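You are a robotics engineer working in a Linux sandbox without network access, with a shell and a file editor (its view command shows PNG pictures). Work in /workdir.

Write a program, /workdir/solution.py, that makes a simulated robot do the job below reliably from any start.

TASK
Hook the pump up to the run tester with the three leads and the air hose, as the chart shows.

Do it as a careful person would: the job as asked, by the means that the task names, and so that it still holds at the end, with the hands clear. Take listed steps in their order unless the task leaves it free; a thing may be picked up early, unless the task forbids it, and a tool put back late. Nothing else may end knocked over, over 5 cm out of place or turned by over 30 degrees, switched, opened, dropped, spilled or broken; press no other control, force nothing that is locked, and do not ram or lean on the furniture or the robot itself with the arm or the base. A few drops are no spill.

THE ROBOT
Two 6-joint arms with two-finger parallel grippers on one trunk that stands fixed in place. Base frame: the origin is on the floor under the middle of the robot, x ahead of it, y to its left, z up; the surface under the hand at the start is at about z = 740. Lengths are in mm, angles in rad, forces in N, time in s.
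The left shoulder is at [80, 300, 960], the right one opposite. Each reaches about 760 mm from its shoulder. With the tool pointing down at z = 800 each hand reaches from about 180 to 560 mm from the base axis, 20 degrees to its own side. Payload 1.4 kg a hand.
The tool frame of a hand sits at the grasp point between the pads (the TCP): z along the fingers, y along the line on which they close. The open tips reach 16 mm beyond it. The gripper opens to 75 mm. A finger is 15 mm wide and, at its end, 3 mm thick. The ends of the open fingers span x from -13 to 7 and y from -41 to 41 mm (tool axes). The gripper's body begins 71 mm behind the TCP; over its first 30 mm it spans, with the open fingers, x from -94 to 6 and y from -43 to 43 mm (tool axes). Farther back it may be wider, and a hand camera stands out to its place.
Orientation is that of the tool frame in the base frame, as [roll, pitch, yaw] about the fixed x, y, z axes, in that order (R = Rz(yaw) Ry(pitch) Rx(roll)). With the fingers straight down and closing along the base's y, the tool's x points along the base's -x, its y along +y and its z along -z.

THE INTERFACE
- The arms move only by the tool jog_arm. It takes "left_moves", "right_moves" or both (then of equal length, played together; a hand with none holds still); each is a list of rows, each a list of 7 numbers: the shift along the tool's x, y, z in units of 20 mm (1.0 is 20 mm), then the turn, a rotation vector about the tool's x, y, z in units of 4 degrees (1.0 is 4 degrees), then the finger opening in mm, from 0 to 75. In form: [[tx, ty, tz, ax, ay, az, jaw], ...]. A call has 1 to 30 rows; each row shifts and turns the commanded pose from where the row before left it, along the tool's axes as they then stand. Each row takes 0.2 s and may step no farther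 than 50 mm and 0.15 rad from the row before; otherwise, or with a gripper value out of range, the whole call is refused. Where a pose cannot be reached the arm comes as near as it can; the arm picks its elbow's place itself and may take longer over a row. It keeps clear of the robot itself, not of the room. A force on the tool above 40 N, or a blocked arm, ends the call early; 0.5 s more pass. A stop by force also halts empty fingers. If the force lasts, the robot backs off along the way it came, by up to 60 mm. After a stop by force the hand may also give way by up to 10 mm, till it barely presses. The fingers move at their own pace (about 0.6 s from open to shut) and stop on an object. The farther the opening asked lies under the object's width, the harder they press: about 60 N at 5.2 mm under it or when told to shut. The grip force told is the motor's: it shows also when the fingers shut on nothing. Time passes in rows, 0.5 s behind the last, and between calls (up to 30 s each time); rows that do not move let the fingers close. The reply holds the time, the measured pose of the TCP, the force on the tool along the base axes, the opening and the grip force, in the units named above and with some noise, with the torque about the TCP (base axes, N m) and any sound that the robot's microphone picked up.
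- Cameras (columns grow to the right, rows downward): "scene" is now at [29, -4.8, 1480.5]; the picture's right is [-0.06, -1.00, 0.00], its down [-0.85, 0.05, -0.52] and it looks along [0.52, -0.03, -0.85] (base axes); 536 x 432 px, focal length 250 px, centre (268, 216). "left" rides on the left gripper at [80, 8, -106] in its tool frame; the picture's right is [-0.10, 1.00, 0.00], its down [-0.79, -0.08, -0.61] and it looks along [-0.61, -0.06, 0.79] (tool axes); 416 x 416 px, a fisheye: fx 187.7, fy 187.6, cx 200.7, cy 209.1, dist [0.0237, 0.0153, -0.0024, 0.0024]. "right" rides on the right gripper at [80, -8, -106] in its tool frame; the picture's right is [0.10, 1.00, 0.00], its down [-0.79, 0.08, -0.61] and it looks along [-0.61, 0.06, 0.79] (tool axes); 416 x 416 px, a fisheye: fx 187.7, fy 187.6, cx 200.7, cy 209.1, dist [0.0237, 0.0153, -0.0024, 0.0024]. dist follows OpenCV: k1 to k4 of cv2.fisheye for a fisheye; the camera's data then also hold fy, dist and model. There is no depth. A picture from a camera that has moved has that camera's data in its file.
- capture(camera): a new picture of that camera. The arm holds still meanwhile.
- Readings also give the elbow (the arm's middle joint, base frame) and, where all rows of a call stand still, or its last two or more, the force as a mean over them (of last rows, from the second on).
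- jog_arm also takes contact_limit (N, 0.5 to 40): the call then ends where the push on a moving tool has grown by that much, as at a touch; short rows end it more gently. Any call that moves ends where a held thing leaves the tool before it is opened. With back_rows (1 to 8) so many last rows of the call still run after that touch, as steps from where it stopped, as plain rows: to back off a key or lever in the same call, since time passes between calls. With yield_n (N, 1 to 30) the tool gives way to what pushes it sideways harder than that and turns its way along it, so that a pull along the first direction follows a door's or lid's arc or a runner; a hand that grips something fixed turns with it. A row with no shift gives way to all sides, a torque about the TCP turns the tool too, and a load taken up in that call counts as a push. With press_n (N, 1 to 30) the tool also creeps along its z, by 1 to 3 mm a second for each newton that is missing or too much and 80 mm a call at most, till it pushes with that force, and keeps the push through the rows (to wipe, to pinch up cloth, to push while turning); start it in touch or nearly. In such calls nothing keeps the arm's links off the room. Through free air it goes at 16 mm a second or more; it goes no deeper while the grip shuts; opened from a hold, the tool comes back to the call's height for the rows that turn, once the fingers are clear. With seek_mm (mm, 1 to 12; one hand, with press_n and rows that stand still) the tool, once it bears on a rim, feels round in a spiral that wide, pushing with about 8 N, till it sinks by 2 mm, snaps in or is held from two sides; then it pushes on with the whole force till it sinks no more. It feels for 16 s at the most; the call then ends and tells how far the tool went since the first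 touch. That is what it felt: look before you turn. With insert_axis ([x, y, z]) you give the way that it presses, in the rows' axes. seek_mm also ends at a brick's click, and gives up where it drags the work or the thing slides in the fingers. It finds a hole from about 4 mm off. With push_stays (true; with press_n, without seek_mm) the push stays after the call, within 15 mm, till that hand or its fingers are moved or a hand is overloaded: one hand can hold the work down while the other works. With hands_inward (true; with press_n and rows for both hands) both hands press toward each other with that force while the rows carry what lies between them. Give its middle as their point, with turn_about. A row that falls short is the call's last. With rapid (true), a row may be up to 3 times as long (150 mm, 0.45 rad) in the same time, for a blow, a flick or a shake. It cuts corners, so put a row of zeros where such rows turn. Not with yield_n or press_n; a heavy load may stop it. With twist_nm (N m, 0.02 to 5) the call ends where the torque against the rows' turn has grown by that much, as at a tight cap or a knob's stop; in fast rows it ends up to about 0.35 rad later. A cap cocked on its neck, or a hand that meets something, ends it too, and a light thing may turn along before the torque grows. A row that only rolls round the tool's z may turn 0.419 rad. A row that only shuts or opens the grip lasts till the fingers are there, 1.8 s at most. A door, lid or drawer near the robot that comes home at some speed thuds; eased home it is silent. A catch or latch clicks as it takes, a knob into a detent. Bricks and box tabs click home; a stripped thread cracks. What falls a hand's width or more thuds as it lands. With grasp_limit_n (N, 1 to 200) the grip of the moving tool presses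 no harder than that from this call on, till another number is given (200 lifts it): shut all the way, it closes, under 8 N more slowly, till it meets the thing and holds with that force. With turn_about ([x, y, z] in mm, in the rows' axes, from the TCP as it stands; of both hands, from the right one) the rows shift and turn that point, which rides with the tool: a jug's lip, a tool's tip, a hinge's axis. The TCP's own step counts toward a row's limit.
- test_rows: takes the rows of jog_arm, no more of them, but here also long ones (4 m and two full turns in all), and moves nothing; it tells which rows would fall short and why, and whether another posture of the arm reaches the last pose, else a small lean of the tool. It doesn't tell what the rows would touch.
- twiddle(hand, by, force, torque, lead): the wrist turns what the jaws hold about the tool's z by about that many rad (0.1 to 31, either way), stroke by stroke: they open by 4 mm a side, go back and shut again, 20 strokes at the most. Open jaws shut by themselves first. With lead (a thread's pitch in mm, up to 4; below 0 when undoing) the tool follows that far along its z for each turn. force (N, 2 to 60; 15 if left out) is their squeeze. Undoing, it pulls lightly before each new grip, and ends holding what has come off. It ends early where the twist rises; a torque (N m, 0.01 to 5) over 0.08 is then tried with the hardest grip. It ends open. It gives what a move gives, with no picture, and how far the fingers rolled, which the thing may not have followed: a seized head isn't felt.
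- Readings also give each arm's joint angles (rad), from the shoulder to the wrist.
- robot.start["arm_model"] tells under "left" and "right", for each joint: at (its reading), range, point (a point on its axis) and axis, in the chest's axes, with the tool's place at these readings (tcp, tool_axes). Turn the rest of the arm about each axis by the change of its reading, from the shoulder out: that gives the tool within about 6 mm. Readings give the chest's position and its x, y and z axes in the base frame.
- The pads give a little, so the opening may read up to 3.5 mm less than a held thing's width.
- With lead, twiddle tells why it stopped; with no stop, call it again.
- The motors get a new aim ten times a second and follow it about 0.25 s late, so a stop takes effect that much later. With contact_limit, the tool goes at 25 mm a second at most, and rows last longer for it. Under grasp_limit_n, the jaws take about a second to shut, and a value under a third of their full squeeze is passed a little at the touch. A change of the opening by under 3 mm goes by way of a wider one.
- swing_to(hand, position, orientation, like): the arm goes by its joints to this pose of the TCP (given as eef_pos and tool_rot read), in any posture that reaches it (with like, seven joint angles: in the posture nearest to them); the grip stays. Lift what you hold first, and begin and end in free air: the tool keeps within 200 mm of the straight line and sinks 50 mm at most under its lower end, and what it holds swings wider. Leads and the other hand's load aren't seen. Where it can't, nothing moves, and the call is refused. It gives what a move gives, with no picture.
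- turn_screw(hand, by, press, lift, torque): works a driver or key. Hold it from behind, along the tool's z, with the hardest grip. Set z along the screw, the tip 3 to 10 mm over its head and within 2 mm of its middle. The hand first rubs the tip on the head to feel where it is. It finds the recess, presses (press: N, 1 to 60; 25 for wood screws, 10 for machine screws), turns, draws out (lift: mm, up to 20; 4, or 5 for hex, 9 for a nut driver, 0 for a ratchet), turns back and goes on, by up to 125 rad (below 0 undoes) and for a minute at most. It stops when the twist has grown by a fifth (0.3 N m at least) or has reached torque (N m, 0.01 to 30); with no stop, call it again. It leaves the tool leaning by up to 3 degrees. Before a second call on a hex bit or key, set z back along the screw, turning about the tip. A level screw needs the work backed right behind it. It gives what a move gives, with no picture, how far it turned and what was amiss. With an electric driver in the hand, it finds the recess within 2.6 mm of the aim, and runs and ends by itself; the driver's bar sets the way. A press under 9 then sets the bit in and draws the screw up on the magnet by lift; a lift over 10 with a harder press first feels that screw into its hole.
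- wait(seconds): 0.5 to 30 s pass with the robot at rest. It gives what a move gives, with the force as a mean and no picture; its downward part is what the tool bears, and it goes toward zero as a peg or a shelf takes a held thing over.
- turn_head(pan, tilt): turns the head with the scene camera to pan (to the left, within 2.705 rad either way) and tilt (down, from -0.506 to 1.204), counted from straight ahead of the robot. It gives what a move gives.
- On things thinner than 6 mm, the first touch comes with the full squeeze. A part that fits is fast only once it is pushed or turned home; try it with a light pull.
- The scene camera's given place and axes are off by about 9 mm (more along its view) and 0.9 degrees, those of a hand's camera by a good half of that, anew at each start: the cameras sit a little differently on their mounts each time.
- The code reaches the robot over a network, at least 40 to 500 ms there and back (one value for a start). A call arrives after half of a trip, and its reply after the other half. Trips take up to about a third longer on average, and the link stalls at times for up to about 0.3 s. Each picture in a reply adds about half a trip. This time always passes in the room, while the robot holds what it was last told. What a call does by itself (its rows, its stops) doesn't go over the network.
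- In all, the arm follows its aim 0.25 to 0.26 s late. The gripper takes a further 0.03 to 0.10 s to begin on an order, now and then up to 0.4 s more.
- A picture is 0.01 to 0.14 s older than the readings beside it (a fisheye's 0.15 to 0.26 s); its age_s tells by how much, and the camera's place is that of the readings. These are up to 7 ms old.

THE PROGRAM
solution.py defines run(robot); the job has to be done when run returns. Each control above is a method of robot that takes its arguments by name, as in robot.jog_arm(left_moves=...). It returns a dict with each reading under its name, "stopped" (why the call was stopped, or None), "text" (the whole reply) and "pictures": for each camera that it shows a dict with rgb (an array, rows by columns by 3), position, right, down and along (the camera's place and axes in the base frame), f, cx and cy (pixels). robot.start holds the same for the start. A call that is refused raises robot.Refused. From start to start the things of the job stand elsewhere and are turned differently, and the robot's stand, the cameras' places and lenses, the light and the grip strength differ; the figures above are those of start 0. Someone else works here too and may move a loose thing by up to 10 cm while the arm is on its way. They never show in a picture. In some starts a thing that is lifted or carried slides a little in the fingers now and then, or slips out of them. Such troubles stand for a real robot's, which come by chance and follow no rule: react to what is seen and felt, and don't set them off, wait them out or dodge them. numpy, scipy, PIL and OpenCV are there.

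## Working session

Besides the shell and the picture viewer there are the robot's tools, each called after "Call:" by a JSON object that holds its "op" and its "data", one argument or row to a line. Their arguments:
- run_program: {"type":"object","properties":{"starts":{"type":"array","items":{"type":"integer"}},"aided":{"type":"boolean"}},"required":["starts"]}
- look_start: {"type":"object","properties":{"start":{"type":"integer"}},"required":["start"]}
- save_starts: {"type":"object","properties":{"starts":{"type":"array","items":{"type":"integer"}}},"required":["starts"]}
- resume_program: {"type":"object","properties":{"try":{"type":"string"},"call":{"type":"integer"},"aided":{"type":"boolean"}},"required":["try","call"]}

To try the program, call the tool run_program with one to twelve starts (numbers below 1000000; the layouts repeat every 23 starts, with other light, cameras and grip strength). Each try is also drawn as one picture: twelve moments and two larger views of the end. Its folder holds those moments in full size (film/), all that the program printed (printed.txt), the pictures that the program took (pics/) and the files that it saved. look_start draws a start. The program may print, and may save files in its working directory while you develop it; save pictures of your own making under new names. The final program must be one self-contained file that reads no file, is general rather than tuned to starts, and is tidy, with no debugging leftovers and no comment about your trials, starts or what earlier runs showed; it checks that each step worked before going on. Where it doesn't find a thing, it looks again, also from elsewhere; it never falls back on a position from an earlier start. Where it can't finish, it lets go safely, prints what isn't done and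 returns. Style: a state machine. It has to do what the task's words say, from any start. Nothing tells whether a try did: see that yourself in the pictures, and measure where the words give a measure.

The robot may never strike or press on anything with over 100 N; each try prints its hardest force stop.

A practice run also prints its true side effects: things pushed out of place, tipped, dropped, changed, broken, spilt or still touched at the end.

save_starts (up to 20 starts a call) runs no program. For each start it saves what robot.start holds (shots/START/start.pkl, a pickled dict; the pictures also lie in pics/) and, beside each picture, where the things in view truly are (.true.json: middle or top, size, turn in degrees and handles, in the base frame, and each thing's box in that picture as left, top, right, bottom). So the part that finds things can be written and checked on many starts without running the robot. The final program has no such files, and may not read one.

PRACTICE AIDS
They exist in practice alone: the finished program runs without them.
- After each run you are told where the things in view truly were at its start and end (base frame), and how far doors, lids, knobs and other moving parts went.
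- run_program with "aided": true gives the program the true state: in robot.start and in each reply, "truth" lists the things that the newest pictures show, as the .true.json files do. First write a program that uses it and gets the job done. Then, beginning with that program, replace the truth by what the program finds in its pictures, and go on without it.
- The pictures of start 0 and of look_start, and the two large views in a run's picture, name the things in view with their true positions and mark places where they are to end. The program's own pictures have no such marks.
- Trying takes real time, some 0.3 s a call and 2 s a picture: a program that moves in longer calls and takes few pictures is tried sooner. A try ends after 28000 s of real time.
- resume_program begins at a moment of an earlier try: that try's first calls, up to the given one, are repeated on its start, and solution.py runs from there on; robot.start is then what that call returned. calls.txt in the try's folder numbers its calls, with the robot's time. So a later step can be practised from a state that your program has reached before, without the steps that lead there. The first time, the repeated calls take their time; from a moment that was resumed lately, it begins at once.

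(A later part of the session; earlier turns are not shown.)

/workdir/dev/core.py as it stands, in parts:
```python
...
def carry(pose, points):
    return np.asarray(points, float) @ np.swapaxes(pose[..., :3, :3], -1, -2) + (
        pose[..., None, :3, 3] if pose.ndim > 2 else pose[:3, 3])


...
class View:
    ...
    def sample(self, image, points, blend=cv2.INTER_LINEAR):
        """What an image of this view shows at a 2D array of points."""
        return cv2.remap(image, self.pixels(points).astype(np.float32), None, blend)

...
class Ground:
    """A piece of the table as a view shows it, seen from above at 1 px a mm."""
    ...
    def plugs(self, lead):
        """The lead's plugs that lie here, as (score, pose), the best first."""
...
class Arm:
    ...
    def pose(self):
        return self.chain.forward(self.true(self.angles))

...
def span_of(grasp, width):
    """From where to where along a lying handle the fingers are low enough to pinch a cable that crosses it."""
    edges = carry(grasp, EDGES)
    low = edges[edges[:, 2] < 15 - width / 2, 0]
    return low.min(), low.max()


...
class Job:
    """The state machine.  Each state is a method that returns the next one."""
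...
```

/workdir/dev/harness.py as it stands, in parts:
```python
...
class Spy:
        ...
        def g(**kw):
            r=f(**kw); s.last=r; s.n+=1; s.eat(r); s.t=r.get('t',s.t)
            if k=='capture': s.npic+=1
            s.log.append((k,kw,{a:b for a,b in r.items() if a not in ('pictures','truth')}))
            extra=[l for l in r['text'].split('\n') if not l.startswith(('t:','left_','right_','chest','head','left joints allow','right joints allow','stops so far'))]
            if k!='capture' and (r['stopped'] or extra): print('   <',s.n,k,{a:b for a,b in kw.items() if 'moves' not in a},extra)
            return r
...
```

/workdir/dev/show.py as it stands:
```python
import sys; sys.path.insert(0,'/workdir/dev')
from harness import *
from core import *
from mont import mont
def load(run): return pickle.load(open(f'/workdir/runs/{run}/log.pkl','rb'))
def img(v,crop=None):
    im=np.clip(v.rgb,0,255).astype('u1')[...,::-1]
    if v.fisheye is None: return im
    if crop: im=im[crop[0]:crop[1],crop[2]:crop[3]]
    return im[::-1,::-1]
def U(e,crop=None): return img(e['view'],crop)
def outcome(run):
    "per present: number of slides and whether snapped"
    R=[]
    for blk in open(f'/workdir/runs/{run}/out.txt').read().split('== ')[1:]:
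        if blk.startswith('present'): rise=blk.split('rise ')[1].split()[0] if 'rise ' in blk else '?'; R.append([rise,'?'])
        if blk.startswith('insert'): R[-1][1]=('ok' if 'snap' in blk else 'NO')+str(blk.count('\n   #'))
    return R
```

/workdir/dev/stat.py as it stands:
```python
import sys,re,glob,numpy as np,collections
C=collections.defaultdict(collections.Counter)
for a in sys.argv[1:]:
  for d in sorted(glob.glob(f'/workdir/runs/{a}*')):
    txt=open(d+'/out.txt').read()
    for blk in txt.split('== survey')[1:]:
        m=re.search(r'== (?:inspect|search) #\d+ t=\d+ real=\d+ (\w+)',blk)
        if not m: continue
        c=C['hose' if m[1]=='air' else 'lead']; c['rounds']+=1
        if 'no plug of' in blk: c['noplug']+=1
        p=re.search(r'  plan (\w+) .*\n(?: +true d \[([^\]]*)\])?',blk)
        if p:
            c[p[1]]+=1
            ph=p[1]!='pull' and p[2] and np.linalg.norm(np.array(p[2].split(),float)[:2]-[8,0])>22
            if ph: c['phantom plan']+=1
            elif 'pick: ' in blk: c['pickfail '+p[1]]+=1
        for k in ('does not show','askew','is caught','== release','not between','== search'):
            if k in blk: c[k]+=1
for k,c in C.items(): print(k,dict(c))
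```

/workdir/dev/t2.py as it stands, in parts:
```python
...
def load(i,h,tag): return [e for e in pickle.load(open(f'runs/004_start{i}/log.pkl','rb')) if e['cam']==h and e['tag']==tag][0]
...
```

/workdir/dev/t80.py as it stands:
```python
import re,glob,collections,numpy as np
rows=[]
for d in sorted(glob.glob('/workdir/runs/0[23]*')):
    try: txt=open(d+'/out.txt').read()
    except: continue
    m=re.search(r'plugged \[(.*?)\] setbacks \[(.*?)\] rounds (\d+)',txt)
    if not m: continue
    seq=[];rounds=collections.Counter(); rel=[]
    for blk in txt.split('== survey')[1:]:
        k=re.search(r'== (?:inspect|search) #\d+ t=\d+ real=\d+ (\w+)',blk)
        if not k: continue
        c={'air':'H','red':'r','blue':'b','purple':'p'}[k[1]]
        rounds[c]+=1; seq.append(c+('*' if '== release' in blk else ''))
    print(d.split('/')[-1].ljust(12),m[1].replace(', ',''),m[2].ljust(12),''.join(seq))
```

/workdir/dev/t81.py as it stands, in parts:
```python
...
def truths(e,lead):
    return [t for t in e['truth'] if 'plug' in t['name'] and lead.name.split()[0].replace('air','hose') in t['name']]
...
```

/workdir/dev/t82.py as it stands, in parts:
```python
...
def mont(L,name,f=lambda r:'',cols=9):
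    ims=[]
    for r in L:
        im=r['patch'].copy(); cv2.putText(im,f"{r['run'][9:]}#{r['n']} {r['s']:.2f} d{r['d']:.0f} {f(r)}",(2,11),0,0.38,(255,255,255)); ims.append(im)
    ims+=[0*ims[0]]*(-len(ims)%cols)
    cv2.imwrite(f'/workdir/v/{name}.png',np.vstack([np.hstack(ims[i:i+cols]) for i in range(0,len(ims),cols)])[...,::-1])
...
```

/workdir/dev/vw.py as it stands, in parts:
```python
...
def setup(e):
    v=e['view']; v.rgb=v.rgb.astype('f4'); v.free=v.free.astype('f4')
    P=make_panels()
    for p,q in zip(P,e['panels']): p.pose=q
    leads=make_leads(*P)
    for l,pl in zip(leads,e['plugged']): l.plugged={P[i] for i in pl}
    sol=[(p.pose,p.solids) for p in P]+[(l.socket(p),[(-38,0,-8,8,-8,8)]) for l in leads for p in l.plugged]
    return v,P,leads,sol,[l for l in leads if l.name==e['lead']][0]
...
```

Call:
{"op": "run_program", "data": {
  "starts": [104,111,102,105,107,103,114,97,100,106,108,112],
  "aided": true
}}

```text
start 104: the program ran to its end; ended at 4046 s after 1339 calls; force stops 0; side effects: none; picture: runs/033_start104/film.png
truly, at the start (base frame, mm): red test lead middle [455.0, 469.0, 743.0]; red plug middle [356.0, 360.0, 746.0], turned -36.0 degrees; red plug middle [397.0, 343.0, 746.0], turned -34.0 degrees; blue test lead middle [380.0, -179.0, 743.0]; blue plug middle [383.0, -36.0, 746.0], turned -10.0 degrees; blue plug middle [427.0, -44.0, 746.0], turned -10.0 degrees; purple test lead middle [552.0, 535.0, 743.0]; purple plug middle [575.0, 394.0, 746.0], turned 14.0 degrees; yellow air hose middle [546.0, -274.0, 744.0]; hose plug middle [463.0, -157.0, 747.0], turned 26.0 degrees; hose plug middle [503.0, -138.0, 747.0], turned 26.0 degrees; finished twin pump middle [587.0, 222.0, 859.0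], turned -90.0 degrees
truly, at the end (base frame, mm): red test lead middle [447.0, 112.0, 780.0]; red plug middle [519.0, -54.0, 802.0], turned 90.0 degrees; blue test lead middle [444.0, 75.0, 776.0]; blue plug middle [519.0, -90.0, 802.0], turned -89.0 degrees; purple test lead middle [426.0, 88.0, 764.0]; purple plug middle [518.0, -18.0, 802.0], turned 89.0 degrees; yellow air hose middle [422.0, -170.0, 763.0]; hose plug middle [517.0, -139.0, 801.0], turned 93.0 degrees; hose plug middle [406.0, -196.0, 748.0], turned -134.0 degrees; finished twin pump middle [588.0, 222.0, 859.0], turned -90.0 degrees
real 2219 t 4046 calls 1339 pics 268 plugged [2, 2, 2, 1] setbacks [0, 0, 0, 34] rounds 61

start 111: the program ran to its end; ended at 1626 s after 590 calls; force stops 0; side effects: none; picture: runs/033_start111/film.png
truly, at the start (base frame, mm): red test lead middle [399.0, 230.0, 743.0]; red plug middle [335.0, 102.0, 746.0], turned -18.0 degrees; red plug middle [377.0, 89.0, 746.0], turned -18.0 degrees; blue test lead middle [447.0, -222.0, 743.0]; blue plug middle [348.0, -118.0, 746.0], turned 36.0 degrees; blue plug middle [384.0, -93.0, 746.0], turned 35.0 degrees; purple test lead middle [499.0, 217.0, 743.0]; purple plug middle [459.0, 79.0, 746.0], turned -7.0 degrees; purple plug middle [502.0, 74.0, 746.0], turned -7.0 degrees; yellow air hose middle [490.0, -289.0, 746.0]; hose plug middle [472.0, -147.0, 748.0], turned -7.0 degrees; hose plug middle [517.0, -148.0, 747.0], turned 0.0 degrees; finished twin pump middle [587.0, 122.0, 859.0], turned -90.0 degrees
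truly, at the end (base frame, mm): red test lead middle [445.0, 3.0, 792.0]; red plug middle [518.0, 171.0, 802.0], turned 91.0 degrees; red plug middle [519.0, -154.0, 802.0], turned 90.0 degrees; blue test lead middle [440.0, -28.0, 801.0]; blue plug middle [519.0, -190.0, 802.0], turned -90.0 degrees; blue plug middle [518.0, 144.0, 803.0], turned 94.0 degrees; purple test lead middle [430.0, -16.0, 779.0]; purple plug middle [519.0, -118.0, 802.0], turned -90.0 degrees; purple plug middle [519.0, 116.0, 802.0], turned -88.0 degrees; yellow air hose middle [410.0, -92.0, 771.0]; hose plug middle [519.0, 83.0, 801.0], turned -85.0 degrees; hose plug middle [519.0, -238.0, 801.0], turned -86.0 degrees
real 1194 t 1626 calls 590 pics 88 plugged [2, 2, 2, 2] setbacks [2, 3, 0, 0] rounds 26

start 102: the program ran to its end; ended at 2299 s after 864 calls; force stops 1, the hardest at 47 N; side effects: none; picture: runs/033_start102/film.png
truly, at the start (base frame, mm): red test lead middle [415.0, 393.0, 743.0]; red plug middle [321.0, 285.0, 746.0], turned -32.0 degrees; red plug middle [359.0, 262.0, 746.0], turned -32.0 degrees; blue test lead middle [395.0, -230.0, 743.0]; blue plug middle [453.0, -100.0, 746.0], turned -28.0 degrees; blue plug middle [490.0, -123.0, 746.0], turned -34.0 degrees; purple test lead middle [479.0, 273.0, 743.0]; purple plug middle [443.0, 141.0, 746.0], turned -19.0 degrees; purple plug middle [484.0, 127.0, 746.0], turned -19.0 degrees; yellow air hose middle [371.0, -194.0, 746.0]; hose plug middle [329.0, -57.0, 747.0], turned 9.0 degrees; hose plug middle [373.0, -51.0, 747.0], turned 9.0 degrees; finished twin pump middle [587.0, 172.0, 859.0], turned -90.0 degrees
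truly, at the end (base frame, mm): red test lead middle [456.0, 60.0, 789.0]; red plug middle [519.0, -104.0, 802.0], turned 89.0 degrees; red plug middle [519.0, 222.0, 802.0], turned -107.0 degrees; blue test lead middle [472.0, 45.0, 771.0]; blue plug middle [518.0, -140.0, 802.0], turned -90.0 degrees; blue plug middle [519.0, 194.0, 802.0], turned -90.0 degrees; purple test lead middle [411.0, 49.0, 761.0]; purple plug middle [519.0, -68.0, 802.0], turned -89.0 degrees; purple plug middle [519.0, 166.0, 802.0], turned 91.0 degrees; yellow air hose middle [414.0, -32.0, 773.0]; hose plug middle [519.0, 134.0, 802.0], turned -89.0 degrees; hose plug middle [519.0, -188.0, 802.0], turned -90.0 degrees
real 1766 t 2299 calls 864 pics 124 plugged [2, 2, 2, 2] setbacks [4, 0, 1, 0] rounds 34

start 105: the program ran to its end; ended at 1718 s after 600 calls; force stops 0; side effects: none; picture: runs/033_start105/film.png
truly, at the start (base frame, mm): red test lead middle [345.0, 427.0, 743.0]; red plug middle [315.0, 287.0, 746.0], turned -3.0 degrees; red plug middle [358.0, 285.0, 746.0], turned -3.0 degrees; blue test lead middle [364.0, -247.0, 743.0]; blue plug middle [376.0, -105.0, 746.0], turned -14.0 degrees; blue plug middle [418.0, -115.0, 746.0], turned -14.0 degrees; purple test lead middle [591.0, 575.0, 743.0]; purple plug middle [504.0, 462.0, 746.0], turned -29.0 degrees; purple plug middle [543.0, 441.0, 746.0], turned -28.0 degrees; yellow air hose middle [491.0, -279.0, 744.0]; hose plug middle [469.0, -138.0, 747.0], turned 0.0 degrees; hose plug middle [513.0, -138.0, 747.0], turned 0.0 degrees; finished twin pump middle [587.0, 272.0, 859.0], turned -90.0 degrees
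truly, at the end (base frame, mm): red test lead middle [414.0, 149.0, 776.0]; red plug middle [519.0, -4.0, 802.0], turned 94.0 degrees; red plug middle [519.0, 322.0, 802.0], turned 92.0 degrees; blue test lead middle [427.0, 138.0, 767.0]; blue plug middle [519.0, 294.0, 802.0], turned -90.0 degrees; blue plug middle [519.0, -40.0, 802.0], turned -89.0 degrees; purple test lead middle [489.0, 136.0, 785.0]; purple plug middle [519.0, 32.0, 802.0], turned 90.0 degrees; purple plug middle [519.0, 266.0, 802.0], turned 91.0 degrees; yellow air hose middle [442.0, 82.0, 779.0]; hose plug middle [519.0, 234.0, 802.0], turned -90.0 degrees; hose plug middle [518.0, -87.0, 801.0], turned -89.0 degrees; head gasket middle [455.0, -770.0, 758.0], turned -90.0 degrees
real 1105 t 1718 calls 600 pics 115 plugged [2, 2, 2, 2] setbacks [0, 0, 0, 10] rounds 29

start 107: the program ran to its end; ended at 1290 s after 486 calls; force stops 0; side effects: none; picture: runs/033_start107/film.png
truly, at the start (base frame, mm): red test lead middle [387.0, 350.0, 743.0]; red plug middle [305.0, 233.0, 746.0], turned -26.0 degrees; red plug middle [344.0, 214.0, 746.0], turned -26.0 degrees; blue test lead middle [400.0, -326.0, 743.0]; blue plug middle [381.0, -184.0, 746.0], turned -1.0 degrees; blue plug middle [425.0, -185.0, 746.0], turned -1.0 degrees; purple test lead middle [513.0, 420.0, 743.0]; purple plug middle [432.0, 302.0, 746.0], turned -26.0 degrees; purple plug middle [472.0, 283.0, 746.0], turned -26.0 degrees; yellow air hose middle [343.0, -172.0, 744.0]; hose plug middle [318.0, -31.0, 747.0], turned 1.0 degrees; hose plug middle [363.0, -30.0, 747.0], turned 1.0 degrees; finished twin pump middle [587.0, 222.0, 859.0], turned -90.0 degrees
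truly, at the end (base frame, mm): red test lead middle [456.0, 73.0, 785.0]; red plug middle [519.0, -54.0, 802.0], turned 90.0 degrees; red plug middle [519.0, 272.0, 802.0], turned 92.0 degrees; blue test lead middle [490.0, 67.0, 795.0]; blue plug middle [519.0, 244.0, 802.0], turned 91.0 degrees; blue plug middle [519.0, -90.0, 802.0], turned -90.0 degrees; purple test lead middle [442.0, 87.0, 768.0]; purple plug middle [519.0, 216.0, 802.0], turned 92.0 degrees; purple plug middle [519.0, -18.0, 802.0], turned -100.0 degrees; yellow air hose middle [436.0, 23.0, 780.0]; hose plug middle [519.0, -137.0, 802.0], turned -90.0 degrees; hose plug middle [519.0, 183.0, 802.0], turned -88.0 degrees; head gasket middle [455.0, -820.0, 758.0], turned -90.0 degrees
real 827 t 1290 calls 486 pics 75 plugged [2, 2, 2, 2] setbacks [0, 2, 0, 0] rounds 17

start 103: the program ran to its end; ended at 1234 s after 479 calls; force stops 0; side effects: none; picture: runs/033_start103/film.png
truly, at the start (base frame, mm): red test lead middle [314.0, 271.0, 743.0]; red plug middle [380.0, 144.0, 746.0], turned 36.0 degrees; red plug middle [415.0, 170.0, 746.0], turned 36.0 degrees; blue test lead middle [469.0, -250.0, 743.0]; blue plug middle [434.0, -111.0, 746.0], turned 5.0 degrees; blue plug middle [478.0, -107.0, 746.0], turned 5.0 degrees; purple test lead middle [488.0, 373.0, 743.0]; purple plug middle [399.0, 261.0, 746.0], turned -30.0 degrees; purple plug middle [437.0, 239.0, 746.0], turned -29.0 degrees; yellow air hose middle [388.0, -192.0, 744.0]; hose plug middle [349.0, -54.0, 747.0], turned 7.0 degrees; hose plug middle [393.0, -49.0, 747.0], turned 7.0 degrees; finished twin pump middle [587.0, 222.0, 859.0], turned -90.0 degrees; hook-up chart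 middle [787.0, 184.0, 948.0], turned -92.0 degrees
truly, at the end (base frame, mm): red test lead middle [429.0, 109.0, 788.0]; red plug middle [519.0, 272.0, 802.0], turned 90.0 degrees; red plug middle [519.0, -54.0, 802.0], turned 89.0 degrees; blue test lead middle [417.0, 79.0, 772.0]; blue plug middle [519.0, -90.0, 802.0], turned -91.0 degrees; blue plug middle [519.0, 244.0, 802.0], turned 91.0 degrees; purple test lead middle [404.0, 96.0, 774.0]; purple plug middle [520.0, 215.0, 802.0], turned -91.0 degrees; purple plug middle [519.0, -18.0, 802.0], turned 90.0 degrees; yellow air hose middle [429.0, 22.0, 785.0]; hose plug middle [519.0, -137.0, 802.0], turned -91.0 degrees; hose plug middle [519.0, 183.0, 802.0], turned -86.0 degrees
real 844 t 1234 calls 479 pics 75 plugged [2, 2, 2, 2] setbacks [1, 0, 0, 0] rounds 19

start 114: the program ran to its end; ended at 1129 s after 426 calls; force stops 1, the hardest at 41 N; side effects: none; picture: runs/033_start114/film.png
truly, at the start (base frame, mm): red test lead middle [326.0, 279.0, 743.0]; red plug middle [330.0, 136.0, 746.0], turned 10.0 degrees; red plug middle [373.0, 144.0, 746.0], turned 10.0 degrees; blue test lead middle [360.0, -356.0, 743.0]; blue plug middle [302.0, -226.0, 746.0], turned 15.0 degrees; blue plug middle [345.0, -214.0, 746.0], turned 15.0 degrees; purple test lead middle [452.0, 229.0, 743.0]; purple plug middle [455.0, 86.0, 746.0], turned 10.0 degrees; purple plug middle [498.0, 93.0, 746.0], turned 10.0 degrees; yellow air hose middle [485.0, -329.0, 744.0]; hose plug middle [444.0, -192.0, 747.0], turned 8.0 degrees; hose plug middle [488.0, -186.0, 747.0], turned 8.0 degrees; finished twin pump middle [587.0, 122.0, 859.0], turned -90.0 degrees
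truly, at the end (base frame, mm): red test lead middle [418.0, -3.0, 793.0]; red plug middle [519.0, 172.0, 802.0], turned 91.0 degrees; red plug middle [519.0, -154.0, 802.0], turned 89.0 degrees; blue test lead middle [417.0, -23.0, 780.0]; blue plug middle [519.0, 144.0, 802.0], turned -91.0 degrees; blue plug middle [519.0, -190.0, 802.0], turned -90.0 degrees; purple test lead middle [423.0, 5.0, 782.0]; purple plug middle [519.0, -118.0, 802.0], turned -93.0 degrees; purple plug middle [519.0, 116.0, 802.0], turned -89.0 degrees; yellow air hose middle [410.0, -79.0, 775.0]; hose plug middle [519.0, 83.0, 802.0], turned -88.0 degrees; hose plug middle [519.0, -237.0, 802.0], turned -91.0 degrees
real 765 t 1129 calls 426 pics 73 plugged [2, 2, 2, 2] setbacks [0, 0, 2, 0] rounds 17

start 97: the program ran to its end; ended at 1429 s after 497 calls; force stops 0; side effects: none; picture: runs/033_start97/film.png
truly, at the start (base frame, mm): red test lead middle [363.0, 390.0, 743.0]; red plug middle [359.0, 246.0, 746.0], turned 7.0 degrees; red plug middle [403.0, 253.0, 746.0], turned 8.0 degrees; blue test lead middle [505.0, -187.0, 743.0]; blue plug middle [477.0, -47.0, 746.0], turned 2.0 degrees; blue plug middle [521.0, -45.0, 746.0], turned 2.0 degrees; purple test lead middle [392.0, 481.0, 744.0]; purple plug middle [447.0, 349.0, 746.0], turned 25.0 degrees; purple plug middle [484.0, 372.0, 746.0], turned 33.0 degrees; yellow air hose middle [417.0, -166.0, 744.0]; hose plug middle [339.0, -47.0, 747.0], turned 26.0 degrees; hose plug middle [379.0, -27.0, 747.0], turned 25.0 degrees
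truly, at the end (base frame, mm): red test lead middle [450.0, 87.0, 788.0]; red plug middle [519.0, 272.0, 802.0], turned 92.0 degrees; red plug middle [519.0, -54.0, 802.0], turned 88.0 degrees; blue test lead middle [425.0, 73.0, 775.0]; blue plug middle [519.0, -90.0, 802.0], turned -91.0 degrees; blue plug middle [519.0, 244.0, 802.0], turned -88.0 degrees; purple test lead middle [420.0, 104.0, 774.0]; purple plug middle [519.0, -18.0, 802.0], turned 90.0 degrees; purple plug middle [519.0, 216.0, 802.0], turned 92.0 degrees; yellow air hose middle [408.0, 26.0, 783.0]; hose plug middle [519.0, -138.0, 802.0], turned 91.0 degrees; hose plug middle [519.0, 184.0, 802.0], turned 94.0 degrees
real 942 t 1429 calls 497 pics 80 plugged [2, 2, 2, 2] setbacks [1, 0, 0, 0] rounds 14

start 100: the program ran to its end; ended at 3343 s after 1299 calls; force stops 0; side effects: none; picture: runs/033_start100/film.png
truly, at the start (base frame, mm): red test lead middle [318.0, 233.0, 743.0]; red plug middle [365.0, 98.0, 746.0], turned 28.0 degrees; red plug middle [404.0, 118.0, 746.0], turned 28.0 degrees; blue test lead middle [338.0, -288.0, 743.0]; blue plug middle [237.0, -187.0, 746.0], turned 36.0 degrees; blue plug middle [272.0, -161.0, 746.0], turned 36.0 degrees; purple test lead middle [391.0, 395.0, 743.0]; purple plug middle [372.0, 253.0, 746.0], turned 1.0 degrees; purple plug middle [416.0, 254.0, 746.0], turned 1.0 degrees; yellow air hose middle [438.0, -213.0, 744.0]; hose plug middle [349.0, -102.0, 747.0], turned 30.0 degrees; hose plug middle [387.0, -80.0, 747.0], turned 30.0 degrees; finished twin pump middle [537.0, 172.0, 859.0], turned -90.0 degrees
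truly, at the end (base frame, mm): red test lead middle [439.0, 59.0, 784.0]; red plug middle [469.0, -104.0, 802.0], turned 90.0 degrees; red plug middle [469.0, 221.0, 802.0], turned 91.0 degrees; blue test lead middle [427.0, -7.0, 801.0]; blue plug middle [468.0, 193.0, 802.0], turned -89.0 degrees; blue plug middle [467.0, -140.0, 802.0], turned 89.0 degrees; purple test lead middle [412.0, 7.0, 789.0]; purple plug middle [469.0, 165.0, 802.0], turned 92.0 degrees; purple plug middle [469.0, -68.0, 802.0], turned 91.0 degrees; yellow air hose middle [390.0, -16.0, 786.0]; hose plug middle [469.0, 133.0, 802.0], turned -88.0 degrees; hose plug middle [468.0, -187.0, 802.0], turned 90.0 degrees
real 2705 t 3343 calls 1299 pics 186 plugged [2, 2, 2, 2] setbacks [1, 2, 0, 16] rounds 46

start 106: the program ran to its end; ended at 1275 s after 473 calls; force stops 0; side effects: none; picture: runs/033_start106/film.png
truly, at the start (base frame, mm): red test lead middle [338.0, 543.0, 743.0]; red plug middle [383.0, 407.0, 746.0], turned 27.0 degrees; red plug middle [422.0, 428.0, 746.0], turned 27.0 degrees; blue test lead middle [504.0, -156.0, 743.0]; blue plug middle [465.0, -28.0, 746.0], turned 21.0 degrees; blue plug middle [506.0, -12.0, 746.0], turned 21.0 degrees; purple test lead middle [485.0, 459.0, 743.0]; purple plug middle [444.0, 321.0, 746.0], turned -8.0 degrees; purple plug middle [487.0, 315.0, 746.0], turned -8.0 degrees; yellow air hose middle [347.0, -134.0, 744.0]; hose plug middle [368.0, 7.0, 747.0], turned -18.0 degrees; hose plug middle [410.0, -6.0, 747.0], turned -18.0 degrees
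truly, at the end (base frame, mm): red test lead middle [415.0, 162.0, 771.0]; red plug middle [519.0, -4.0, 802.0], turned -91.0 degrees; red plug middle [520.0, 322.0, 802.0], turned 91.0 degrees; blue test lead middle [445.0, 119.0, 801.0]; blue plug middle [519.0, -40.0, 802.0], turned 90.0 degrees; blue plug middle [520.0, 294.0, 802.0], turned 91.0 degrees; purple test lead middle [448.0, 137.0, 776.0]; purple plug middle [519.0, 32.0, 802.0], turned 90.0 degrees; purple plug middle [519.0, 266.0, 802.0], turned 92.0 degrees; yellow air hose middle [432.0, 76.0, 782.0]; hose plug middle [519.0, -87.0, 802.0], turned -90.0 degrees; hose plug middle [519.0, 234.0, 802.0], turned -90.0 degrees; head gasket middle [455.0, -770.0, 758.0], turned -90.0 degrees
real 812 t 1275 calls 473 pics 77 plugged [2, 2, 2, 2] setbacks [0, 3, 0, 1] rounds 18

start 108: the program ran to its end; ended at 1634 s after 618 calls; force stops 0; side effects: none; picture: runs/033_start108/film.png
truly, at the start (base frame, mm): red test lead middle [327.0, 405.0, 743.0]; red plug middle [263.0, 277.0, 746.0], turned -18.0 degrees; red plug middle [305.0, 264.0, 746.0], turned -18.0 degrees; blue test lead middle [316.0, -236.0, 743.0]; blue plug middle [219.0, -130.0, 746.0], turned 28.0 degrees; blue plug middle [257.0, -106.0, 746.0], turned 33.0 degrees; purple test lead middle [398.0, 500.0, 743.0]; purple plug middle [426.0, 360.0, 746.0], turned 16.0 degrees; purple plug middle [468.0, 375.0, 746.0], turned 22.0 degrees; yellow air hose middle [319.0, -181.0, 746.0]; hose plug middle [336.0, -40.0, 747.0], turned -18.0 degrees; hose plug middle [380.0, -51.0, 747.0], turned -15.0 degrees; finished twin pump middle [537.0, 222.0, 859.0], turned -90.0 degrees
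truly, at the end (base frame, mm): red test lead middle [409.0, 81.0, 799.0]; red plug middle [469.0, -54.0, 802.0], turned 91.0 degrees; red plug middle [469.0, 272.0, 802.0], turned -90.0 degrees; blue test lead middle [391.0, 75.0, 793.0]; blue plug middle [469.0, 244.0, 802.0], turned -90.0 degrees; blue plug middle [469.0, -90.0, 802.0], turned -90.0 degrees; purple test lead middle [388.0, 55.0, 776.0]; purple plug middle [469.0, -18.0, 801.0], turned -90.0 degrees; purple plug middle [469.0, 216.0, 802.0], turned 92.0 degrees; yellow air hose middle [385.0, 24.0, 779.0]; hose plug middle [468.0, -137.0, 802.0], turned -91.0 degrees; hose plug middle [469.0, 183.0, 802.0], turned -88.0 degrees; head gasket middle [405.0, -820.0, 758.0], turned -90.0 degrees
real 1159 t 1634 calls 618 pics 101 plugged [2, 2, 2, 2] setbacks [0, 1, 0, 3] rounds 24

start 112: the program ran to its end; ended at 1022 s after 344 calls; force stops 0; side effects: none; picture: runs/033_start112/film.png
truly, at the start (base frame, mm): red test lead middle [316.0, 288.0, 743.0]; red plug middle [316.0, 145.0, 746.0], turned 9.0 degrees; red plug middle [359.0, 152.0, 746.0], turned 9.0 degrees; blue test lead middle [470.0, -291.0, 743.0]; blue plug middle [407.0, -162.0, 746.0], turned 18.0 degrees; blue plug middle [449.0, -149.0, 746.0], turned 17.0 degrees; purple test lead middle [445.0, 484.0, 743.0]; purple plug middle [483.0, 346.0, 746.0], turned 24.0 degrees; purple plug middle [523.0, 363.0, 746.0], turned 24.0 degrees; yellow air hose middle [424.0, -211.0, 745.0]; hose plug middle [351.0, -88.0, 747.0], turned 22.0 degrees; hose plug middle [391.0, -71.0, 747.0], turned 22.0 degrees; finished twin pump middle [537.0, 172.0, 859.0], turned -90.0 degrees
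truly, at the end (base frame, mm): red test lead middle [362.0, 61.0, 775.0]; red plug middle [469.0, -104.0, 802.0], turned 88.0 degrees; red plug middle [469.0, 222.0, 802.0], turned 91.0 degrees; blue test lead middle [415.0, 15.0, 800.0]; blue plug middle [468.0, 194.0, 803.0], turned -89.0 degrees; blue plug middle [468.0, -140.0, 802.0], turned -91.0 degrees; purple test lead middle [369.0, 50.0, 763.0]; purple plug middle [469.0, 166.0, 802.0], turned 92.0 degrees; purple plug middle [469.0, -68.0, 802.0], turned 90.0 degrees; yellow air hose middle [360.0, -28.0, 775.0]; hose plug middle [469.0, 134.0, 802.0], turned -89.0 degrees; hose plug middle [469.0, -188.0, 802.0], turned -90.0 degrees
real 669 t 1022 calls 344 pics 61 plugged [2, 2, 2, 2] setbacks [0, 0, 0, 0] rounds 14
```

```bash
cd /workdir && cp dev/solution_v6.py solution.py; python3 dev/t80.py | grep ^033; python3 dev/stat.py 033
```

```text
033_start100 2222 1, 2, 0, 16  p*p*rr*r*HHH*HHHHbbbbb*bbHbbb*HHHHHHHHHHHHHHHHHHHHHH*
033_start102 2222 4, 0, 1, 0   ppbb*bb*p*pp*rr*rrrrrrrrrrrrH*HH*rrrrr*
033_start103 2222 1, 0, 0, 0   bb*b*pp*ppppp*H*HH*rrr*rr*
033_start104 2221 0, 0, 0, 34  Hp*p*H*HHHHHb*bb*rrr*r*HHHHHHHHHHHHHHHHHHHHHHHHHHHHHHHHHHHHHHHHHHHHH
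033_start105 2222 0, 0, 0, 10  H*Hpp*pppp*HHb*bbb*Hrr*rr*HHHHHHHHH*
033_start106 2222 0, 3, 0, 1   bbpbbp*pp*r*r*H*HHH*b*bb*
033_start107 2222 0, 2, 0, 0   pp*p*b*bbbbb*H*HH*rr*rr*
033_start108 2222 0, 1, 0, 3   p*p*H*HHHHHH*rr*rrrr*bbbb*bb*
033_start111 2222 2, 3, 0, 0   pHHp*pHHppp*H*H*r*rrrr*bbbb*bbb*
033_start112 2222 0, 0, 0, 0   p*bp*HH*HH*r*r*b*bbb*
033_start114 2222 0, 0, 2, 0   pHH*H*ppp*pp*r*rr*bb*bb*
033_start97  2222 1, 0, 0, 0   bp*p*b*bb*r*rr*HH*HH*
lead {'rounds': 170, 'plug': 77, '== release': 72, 'askew': 2, 'move': 63, 'pickfail move': 8, 'pull': 30, 'is caught': 6, '== search': 2, 'does not show': 1, 'phantom plan': 15}
hose {'rounds': 133, 'move': 50, 'plug': 34, '== release': 23, 'pickfail move': 6, 'pull': 38, 'pickfail pull': 21, '== search': 33, 'noplug': 11, 'pickfail plug': 2, 'is caught': 9, 'askew': 2, 'phantom plan': 13, 'does not show': 1}
```

```bash
cd /workdir && python3 dev/brief.py 033_start104 033_start100 033_start105 | grep -E "hose|####" | sed 's/ hose / /; s/the fingers //; s/no plug of the air//' | cut -c1-150; cat dev/vw.py
```

```text
##### 033_start104
#58 move R110 (489,-124,117) l-20>(478,-350,30) o15
#137 plug R-5 (478,-226,75)>FLOW o14 OK15
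#163 !! inspect:  hose lies here hose (288,-240,116) R
#168 !! inspect:  hose lies here hose (372,-227,27) R
#173 move R56 (465,-330,15) l25>(450,105,30) o14
#189 pull L113 (394,-2,72) l-25>(282,0,72) !! pick: shut to 0.3 mm
#210 move R152 (418,32,68) l0>(338,0,-60) o14
#414 !! inspect:  hose lies here hose (319,-124,-65) R
#419 move L37 (319,-6,20) l25>(394,-35,-60) <out of reach> <out of reach> <out of reach> <out of reach> <out of reach> !! pick: came down on something
#430 move L82 (319,-6,20) l25>(394,-35,-60) <out of reach> <out of reach> <out of reach> <out of reach> <out of reach> !! pick: came down on something
#441 move L127 (319,-6,20) l25>(394,-35,-60) <out of reach> <out of reach> <out of reach> <out of reach> <out of reach> !! pick: came down on somethin
#452 pull L142 (253,-31,31) l-49>(282,-175,31) !! pick: came down on something
#463 move R47 (252,32,107) l25>(422,-175,-30) o14
#533 !! inspect:  hose lies here hose (308,-274,-145) R
#538 SEARCH pull R127 (320,-143,104) l0>(310,0,104) !! pick: shut to 0.1 mm
#566 SEARCH move R81 (420,-160,10)>(450,-105,-30) o14 !! lay_down: the cable is caught PUT_DOWN
#596 move L107 (301,-197,3) l20>(394,175,60) <out of reach> <out of reach> <out of reach> <out of reach> <out of reach> !! pick: came down on somethin
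#612 move L163 (299,-196,2) l20>(394,175,60) <out of reach> <out of reach> <out of reach> <out of reach> <out of reach> <out of reach> <out of reach> 
#630 move L204 (300,-197,3) l20>(394,175,60) <out of reach> <out of reach> <out of reach> <out of reach> <out of reach> <out of reach> <out of reach> 
#648 move L242 (301,-197,2) l20>(394,175,60) <out of reach> <out of reach> <out of reach> <out of reach> <out of reach> <out of reach> !! pick: came d
#665 move L294 (300,-196,2) l20>(394,175,60) <out of reach> <out of reach> <out of reach> <out of reach> <out of reach> <out of reach> !! pick: came d
#682 move L397 (302,-197,0) l20>(394,175,60) <out of reach> <out of reach> <out of reach> <out of reach> <out of reach> !! pick: came down on somethin
#699 pull R328 (351,-165,22) l0>(394,-350,22) o6 !! lay_down: the cable is caught PUT_DOWN
#718 SEARCH move R80 (455,-167,29) l25>(422,-105,-30) o14
#747 move R51 (386,-80,-33) l0>(394,-210,-60) o15
#766 SEARCH move L224 (380,-194,-38) l25>(422,-105,-30) o14
#797 plug L-1 (417,-103,-39)>OUT o15 !! bring: the cable is caught aside(394,-210,-60)
#900 move R37 (344,-105,63) l25>(422,-105,-30) !! pick: shut to 6.2 mm
#943 pull R248 (309,-143,41) l25>(310,0,41) !! pick: came down on something
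#956 SEARCH !! inspect:  hose lies here hose (377,-168,-13) L
#1005 move R192 (390,-98,-61) l-49>(366,175,-60) o14 !! lay_down: the cable is caught PUT_DOWN
#1025 SEARCH move L78 (381,-1,-88)>(394,-140,-60) o14
#1046 SEARCH move R115 (398,-123,-55) l0>(394,-245,-60) o14
#1072 SEARCH pull R138 (332,-186,159) l-25>(310,-70,159) o4
#1099 SEARCH pull R225 (314,-59,151) l-20>(338,70,151) o4
#1127 SEARCH pull R204 (368,-84,129) l-25>(310,-175,129) o5 !! lay_down: the cable is caught PUT_DOWN
#1150 SEARCH move L208 (350,-95,-65)>(422,-105,-60) o15
#1179 move R72 (431,-95,-61) l0>(422,-245,-60) o14
#1200 pull L96 (436,-236,145) l-49>(366,-140,145) o5 !! lay_down: the cable is caught PUT_DOWN
#1226 !! inspect:  hose lies here hose (486,-231,-80) R
#1231 SEARCH move R224 (408,-225,-16) l25>(422,-140,-30) o14
#1261 pull R184 (381,-57,136) l0>(338,35,136) o4
#1281 SEARCH move L123 (365,-53,-71)>(394,-210,-60) o14
#1307 !! inspect:  hose lies here hose (478,-227,10) R
##### 033_start100
#179 move R45 (343,-98,120) l0>(478,-385,30) o14
#198 move R53 (322,-200,109) l25>(394,-210,60) o14
#215 plug R-7 (384,-210,88)>FLOW o14 OK15
#238 move R48 (356,-421,-118) l0>(478,-420,0) o14
#254 move R233 (394,-357,-53) l0>(394,-420,0) !! pick: came down on something
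#263 pull R261 (370,-267,139) l-25>(366,-140,139) o4
#278 SEARCH pull L97 (358,-155,170) l-25>(338,-35,170) !! pick: shut to 0.1 mm
#420 !! inspect:  hose lies here hose (410,-192,95) R
#515 move L59 (368,-159,-105) l25>(394,-140,-60) !! pick: came down on something
#533 plug L13 (362,-167,-106)>OUT !! pick: came down on something
#553 plug L59 (359,-170,-108)>OUT o13 !! bring: the cable is caught aside(394,-140,-60)
#580 SEARCH plug L1 (376,-121,-89)>OUT o13 miss0(-2,1,0) z1.2/p-16 miss0(-1,1,-3) miss9(-9,-0,-7) miss5(-7,0,-8) miss0(-7,2,-5) miss0(-2,1,-8) miss0(-
#686 SEARCH pull R95 (363,-106,94) l25>(310,0,94) o4
#709 pull R202 (263,-29,66) l0>(310,-280,66) !! pick: shut to 0.0 mm
#726 pull R212 (261,-93,159) l0>(338,-280,159) !! pick: came down on something
#735 pull R243 (298,0,51) l0>(310,-280,51) !! pick: shut to 0.0 mm
#749 pull R249 (291,-49,67) l0>(310,-245,67) !! pick: came down on something
#760 pull R243 (292,-61,60) l0>(310,-245,60) o3
#781 pull R103 (267,-149,68) l25>(310,-350,68) !! pick: came down on something
#793 pull R142 (289,-127,50) l0>(450,-350,50) !! pick: came down on something
#802 pull R185 (313,-83,156) l-25>(394,-350,156) o4
#817 plug R3 (462,-295,50)>OUT o14 miss9(-10,1,-1) miss9(-10,-0,-2) miss9(-9,-1,-3) miss9(-11,1,-1) z1.0/p14 z-3.5/p-16 miss9(-10,-0,-5) miss9(-10,1,-
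#908 plug L20 (386,-223,-16)>OUT o14 REGRIP miss0(-5,0,-3) miss0(-6,1,-3) miss0(-7,2,-3) miss0(-9,1,-7) miss0(-4,1,-0) miss0(-4,-0,-4) z5.8/p-10 !! me
#1000 SEARCH pull L145 (340,-113,21) l0>(310,35,21) o3
#1030 move R73 (345,49,19) l0>(394,-280,-60) o14
#1049 pull R140 (317,-207,61) l0>(394,-315,61) o4
#1065 plug R28 (417,-270,57)>OUT o13 miss0(-2,-2,-3) miss0(0,-3,-6) miss0(-1,-3,-4) miss9(-10,-0,-1) z0.5/p10 z-2.2/p-16 miss9(-10,-0,-2) miss0(-12,-1
#1175 move L75 (398,-259,-39)>(394,-140,-60) o14
#1192 SEARCH move R66 (396,-110,-1) l25>(394,-280,-60) o14
#1214 plug L65 (397,-271,-37)>OUT o14 REGRIP miss0(-6,0,-3) miss0(-6,1,-5) miss0(-6,1,-5) miss0(-9,1,-7) miss0(-15,3,-8) OK15
##### 033_start105
#54 plug R18 (507,-123,91)>FLOW o14 OK15
#78 plug L-0 (492,-168,-51)>OUT o14 !! measure: the plug sits too far askew aside(394,105,-60)
#218 move L40 (253,151,-125) l25>(422,210,-30) o14
#236 !! inspect:  hose lies here hose (417,92,-75) L
#321 !! inspect:  hose lies here hose (402,164,100) R
#441 move R48 (405,91,-126) l-25>(394,-175,-60) o14
#459 SEARCH move L166 (316,-61,-150) l0>(394,-35,-30) !! pick: shut to 7.7 mm
#486 !! inspect:  hose lies here hose (373,64,60) L
#492 SEARCH pull R202 (424,-73,161) l-25>(338,-210,161) !! pick: shut to 1.8 mm
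#506 SEARCH pull R246 (413,-67,158) l-25>(394,-210,158) !! pick: shut to 2.1 mm
#520 SEARCH move R266 (364,-52,-77) l0>(394,-140,-60) !! pick: came down on something
#560 SEARCH plug L93 (371,-58,-25)>OUT o14 OK18
"vw.py run n1 n2 ... : ortho views with detections"
import sys; sys.path.insert(0,'/workdir/dev')
from show import *
def setup(e):
    v=e['view']; v.rgb=v.rgb.astype('f4'); v.free=v.free.astype('f4')
    P=make_panels()
    for p,q in zip(P,e['panels']): p.pose=q
    leads=make_leads(*P)
    for l,pl in zip(leads,e['plugged']): l.plugged={P[i] for i in pl}
    sol=[(p.pose,p.solids) for p in P]+[(l.socket(p),[(-38,0,-8,8,-8,8)]) for l in leads for p in l.plugged]
    return v,P,leads,sol,[l for l in leads if l.name==e['lead']][0]
def ortho(e,c,R=150,res=0.75,say=True,lead=None):
    v,P,leads,sol,own=setup(e); lead=leads[lead] if lead is not None else own
    g=Ground(v,np.subtract(c,300),np.add(c,300),leads,sol); D=g.plugs(lead)
    x,y=np.mgrid[c[0]+R:c[0]-R:-res,c[1]+R:c[1]-R:-res]
    im=v.sample(v.rgb,np.stack([x,y,0*x+747],-1),cv2.INTER_CUBIC)*g.balance
    im=(255*(np.clip(im,0,255)/255)**0.8).astype('u1')[...,::-1].copy()
    px=lambda p:(int((c[1]+R-p[1])/res),int((c[0]+R-p[0])/res))
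    for s,p in D:
        a,b=carry(p,[[16,0,0],[28,0,0]]); cv2.arrowedLine(im,px(a),px(b),(255,255,255),1,tipLength=0.4); cv2.putText(im,'%.2f'%s,px(b),0,0.4,(255,255,255))
    for s,p in D[:2]:
        for q in g.trail(lead,p): cv2.circle(im,px(q[:2,3]),1,(0,0,255),-1)
    if say: print(e['n'],e['tag'],e['who'],'eye',v.pose[:3,3].round(),[(round(s,2),pstr(p)) for s,p in D])
    return im
if __name__=='__main__':
    ims=[];labs=[]
    for a in sys.argv[1:]:
        if '_start' in a: L=load(a); continue
        f=a.split(','); e=min(L,key=lambda e:abs(e['n']-int(f[0])-0.1))
        if len(f)==1:
            im=U(e)
            if e['who']=='scene': im=cv2.resize(im[130:338,160:368],None,fx=2,fy=2,interpolation=cv2.INTER_CUBIC)
            ims.append(cv2.resize(im,(400,400)))
        else:
            R=int(f[3]) if len(f)>3 else 150; ims.append(ortho(e,(float(f[1]),float(f[2])),R,R/200))
        labs.append(f"{e['n']} {e['tag']} {e['who']}")
    mont(ims,3,'/workdir/v/a.png',1,labs)
```

```bash
cd /workdir/dev && cat > sv.py <<'E'
"sv.py run lo hi [step]: scene pictures, rectified, with detections and truth"
from vw import *
from t81 import truths
L=load(sys.argv[1]); lo,hi=int(sys.argv[2]),int(sys.argv[3]); lead=int(sys.argv[4]) if len(sys.argv)>4 else 3; step=int(sys.argv[5]) if len(sys.argv)>5 else 1
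ims=[];labs=[]
for e in [e for e in L if e['who']=='scene' and lo<=e['n']<=hi and e['tag']=='survey'][::step][:16]:
    v,P,leads,sol,_=setup(e); g=Ground(v,*Job.TABLE_AREA,leads,sol); res=1.9; y1=P[0].pose[1,3]+190
    x,y=np.mgrid[600:160:-res,y1:y1-760:-res]
    im=v.sample(v.rgb,np.stack([x,y,0*x+747],-1),cv2.INTER_CUBIC)*g.balance
    im=(255*(np.clip(im,0,255)/255)**0.8).astype('u1')[...,::-1].copy(); px=lambda p:(int((y1-p[1])/res),int((600-p[0])/res))
    for s,p in g.plugs(leads[lead])[:3]:
        a,b=carry(p,[[16,0,0],[38,0,0]]); cv2.arrowedLine(im,px(a),px(b),(255,255,255),1,tipLength=0.4); cv2.putText(im,'%.2f'%s,px(b),0,0.35,(255,255,255))
    for t in truths(e,leads[lead]):
        if t['centre'][2]<795: cv2.circle(im,px(t['centre']),13,(0,0,0),1)
    ims.append(im); labs.append(str(e['n']))
mont(ims,4,'/workdir/v/a.png',1,labs)
E
python3 sv.py 033_start104 130 600
```

```text
(no output)
```

View /workdir/v/a.png

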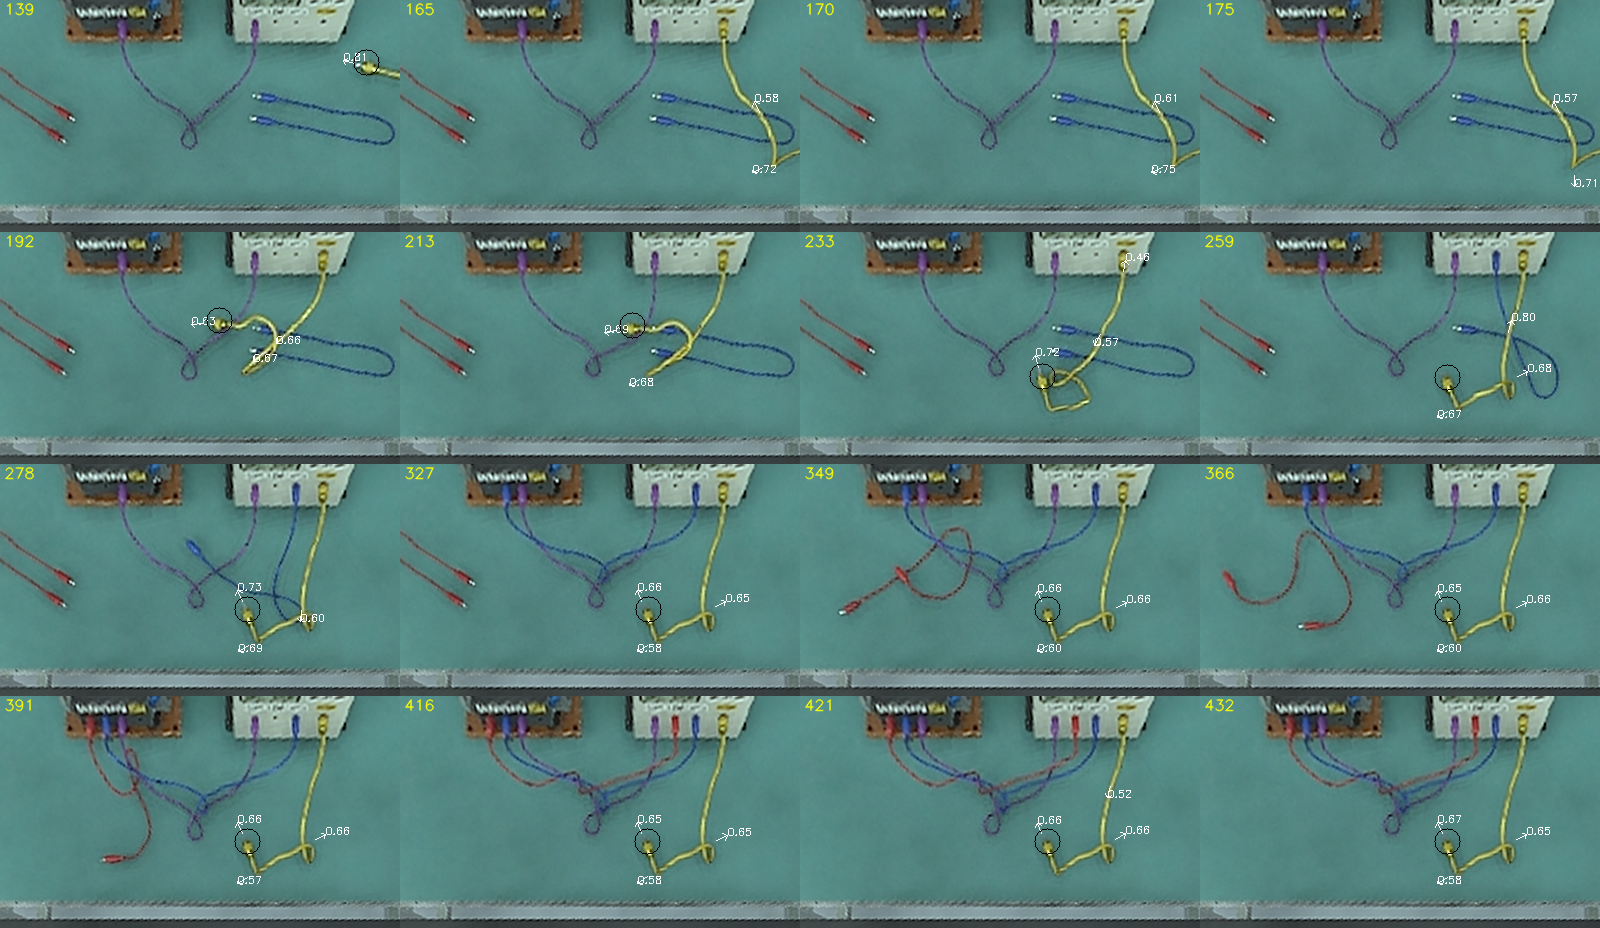

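```bash
cd /workdir/dev && sed -i 's/y1=P\[0\].pose\[1,3\]+190/y1=P[0].pose[1,3]+(120 if lead in (1,3) else 330)/' sv.py && python3 sv.py 033_start104 470 1400 3 2; cp ../v/a.png ../v/b.png; python3 sv.py 033_start100 170 830 3 1; cp ../v/a.png ../v/c.png;  python3 sv.py 033_start105 50 600 3 2; awk '/== pick #42/{p=1} /== survey/{if(p)exit} p' ../runs/033_start104/out.txt | cut -c1-420 | head -12
```

```text
== pick #423 t=1246 real=778 air hose
   < 425 jog_arm {} ["left hand out of reach, approached as far as the arm can: row 7 (row 7: the arm would meet the robot's body; short by 4.0 mm and 0.0 rad)"]
   came [ 1.1  2.2 14.9]
   < 426 jog_arm {} ["left hand out of reach, approached as far as the arm can: row 7 (row 7: the arm would meet the robot's body; short by 4.0 mm and 0.0 rad)"]
   came [ 1.9 -0.9 11.3]
   < 427 jog_arm {} ["left hand out of reach, approached as far as the arm can: row 6 (row 6: the arm would meet the robot's body; short by 4.0 mm and 0.0 rad)"]
   came [ 1.9  0.4 13.2]
   < 428 jog_arm {'contact_limit': 7} ["left hand out of reach, approached as far as the arm can: row 2 (row 2: the arm would meet the robot's body; short by 3.0 mm and 0.0 rad)"]
   < 429 jog_arm {'contact_limit': 7} ["left hand out of reach, approached as far as the arm can: row 4 (row 4: the arm would meet the robot's body; short by 4.0 mm and 0.0 rad)"]
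  touch [ 1.7 -0.2 16.6] [ 0.4  0.4 -0.1]
pick: the fingers came down on something
== get_clear #429 t=1260 real=782 air hose
```

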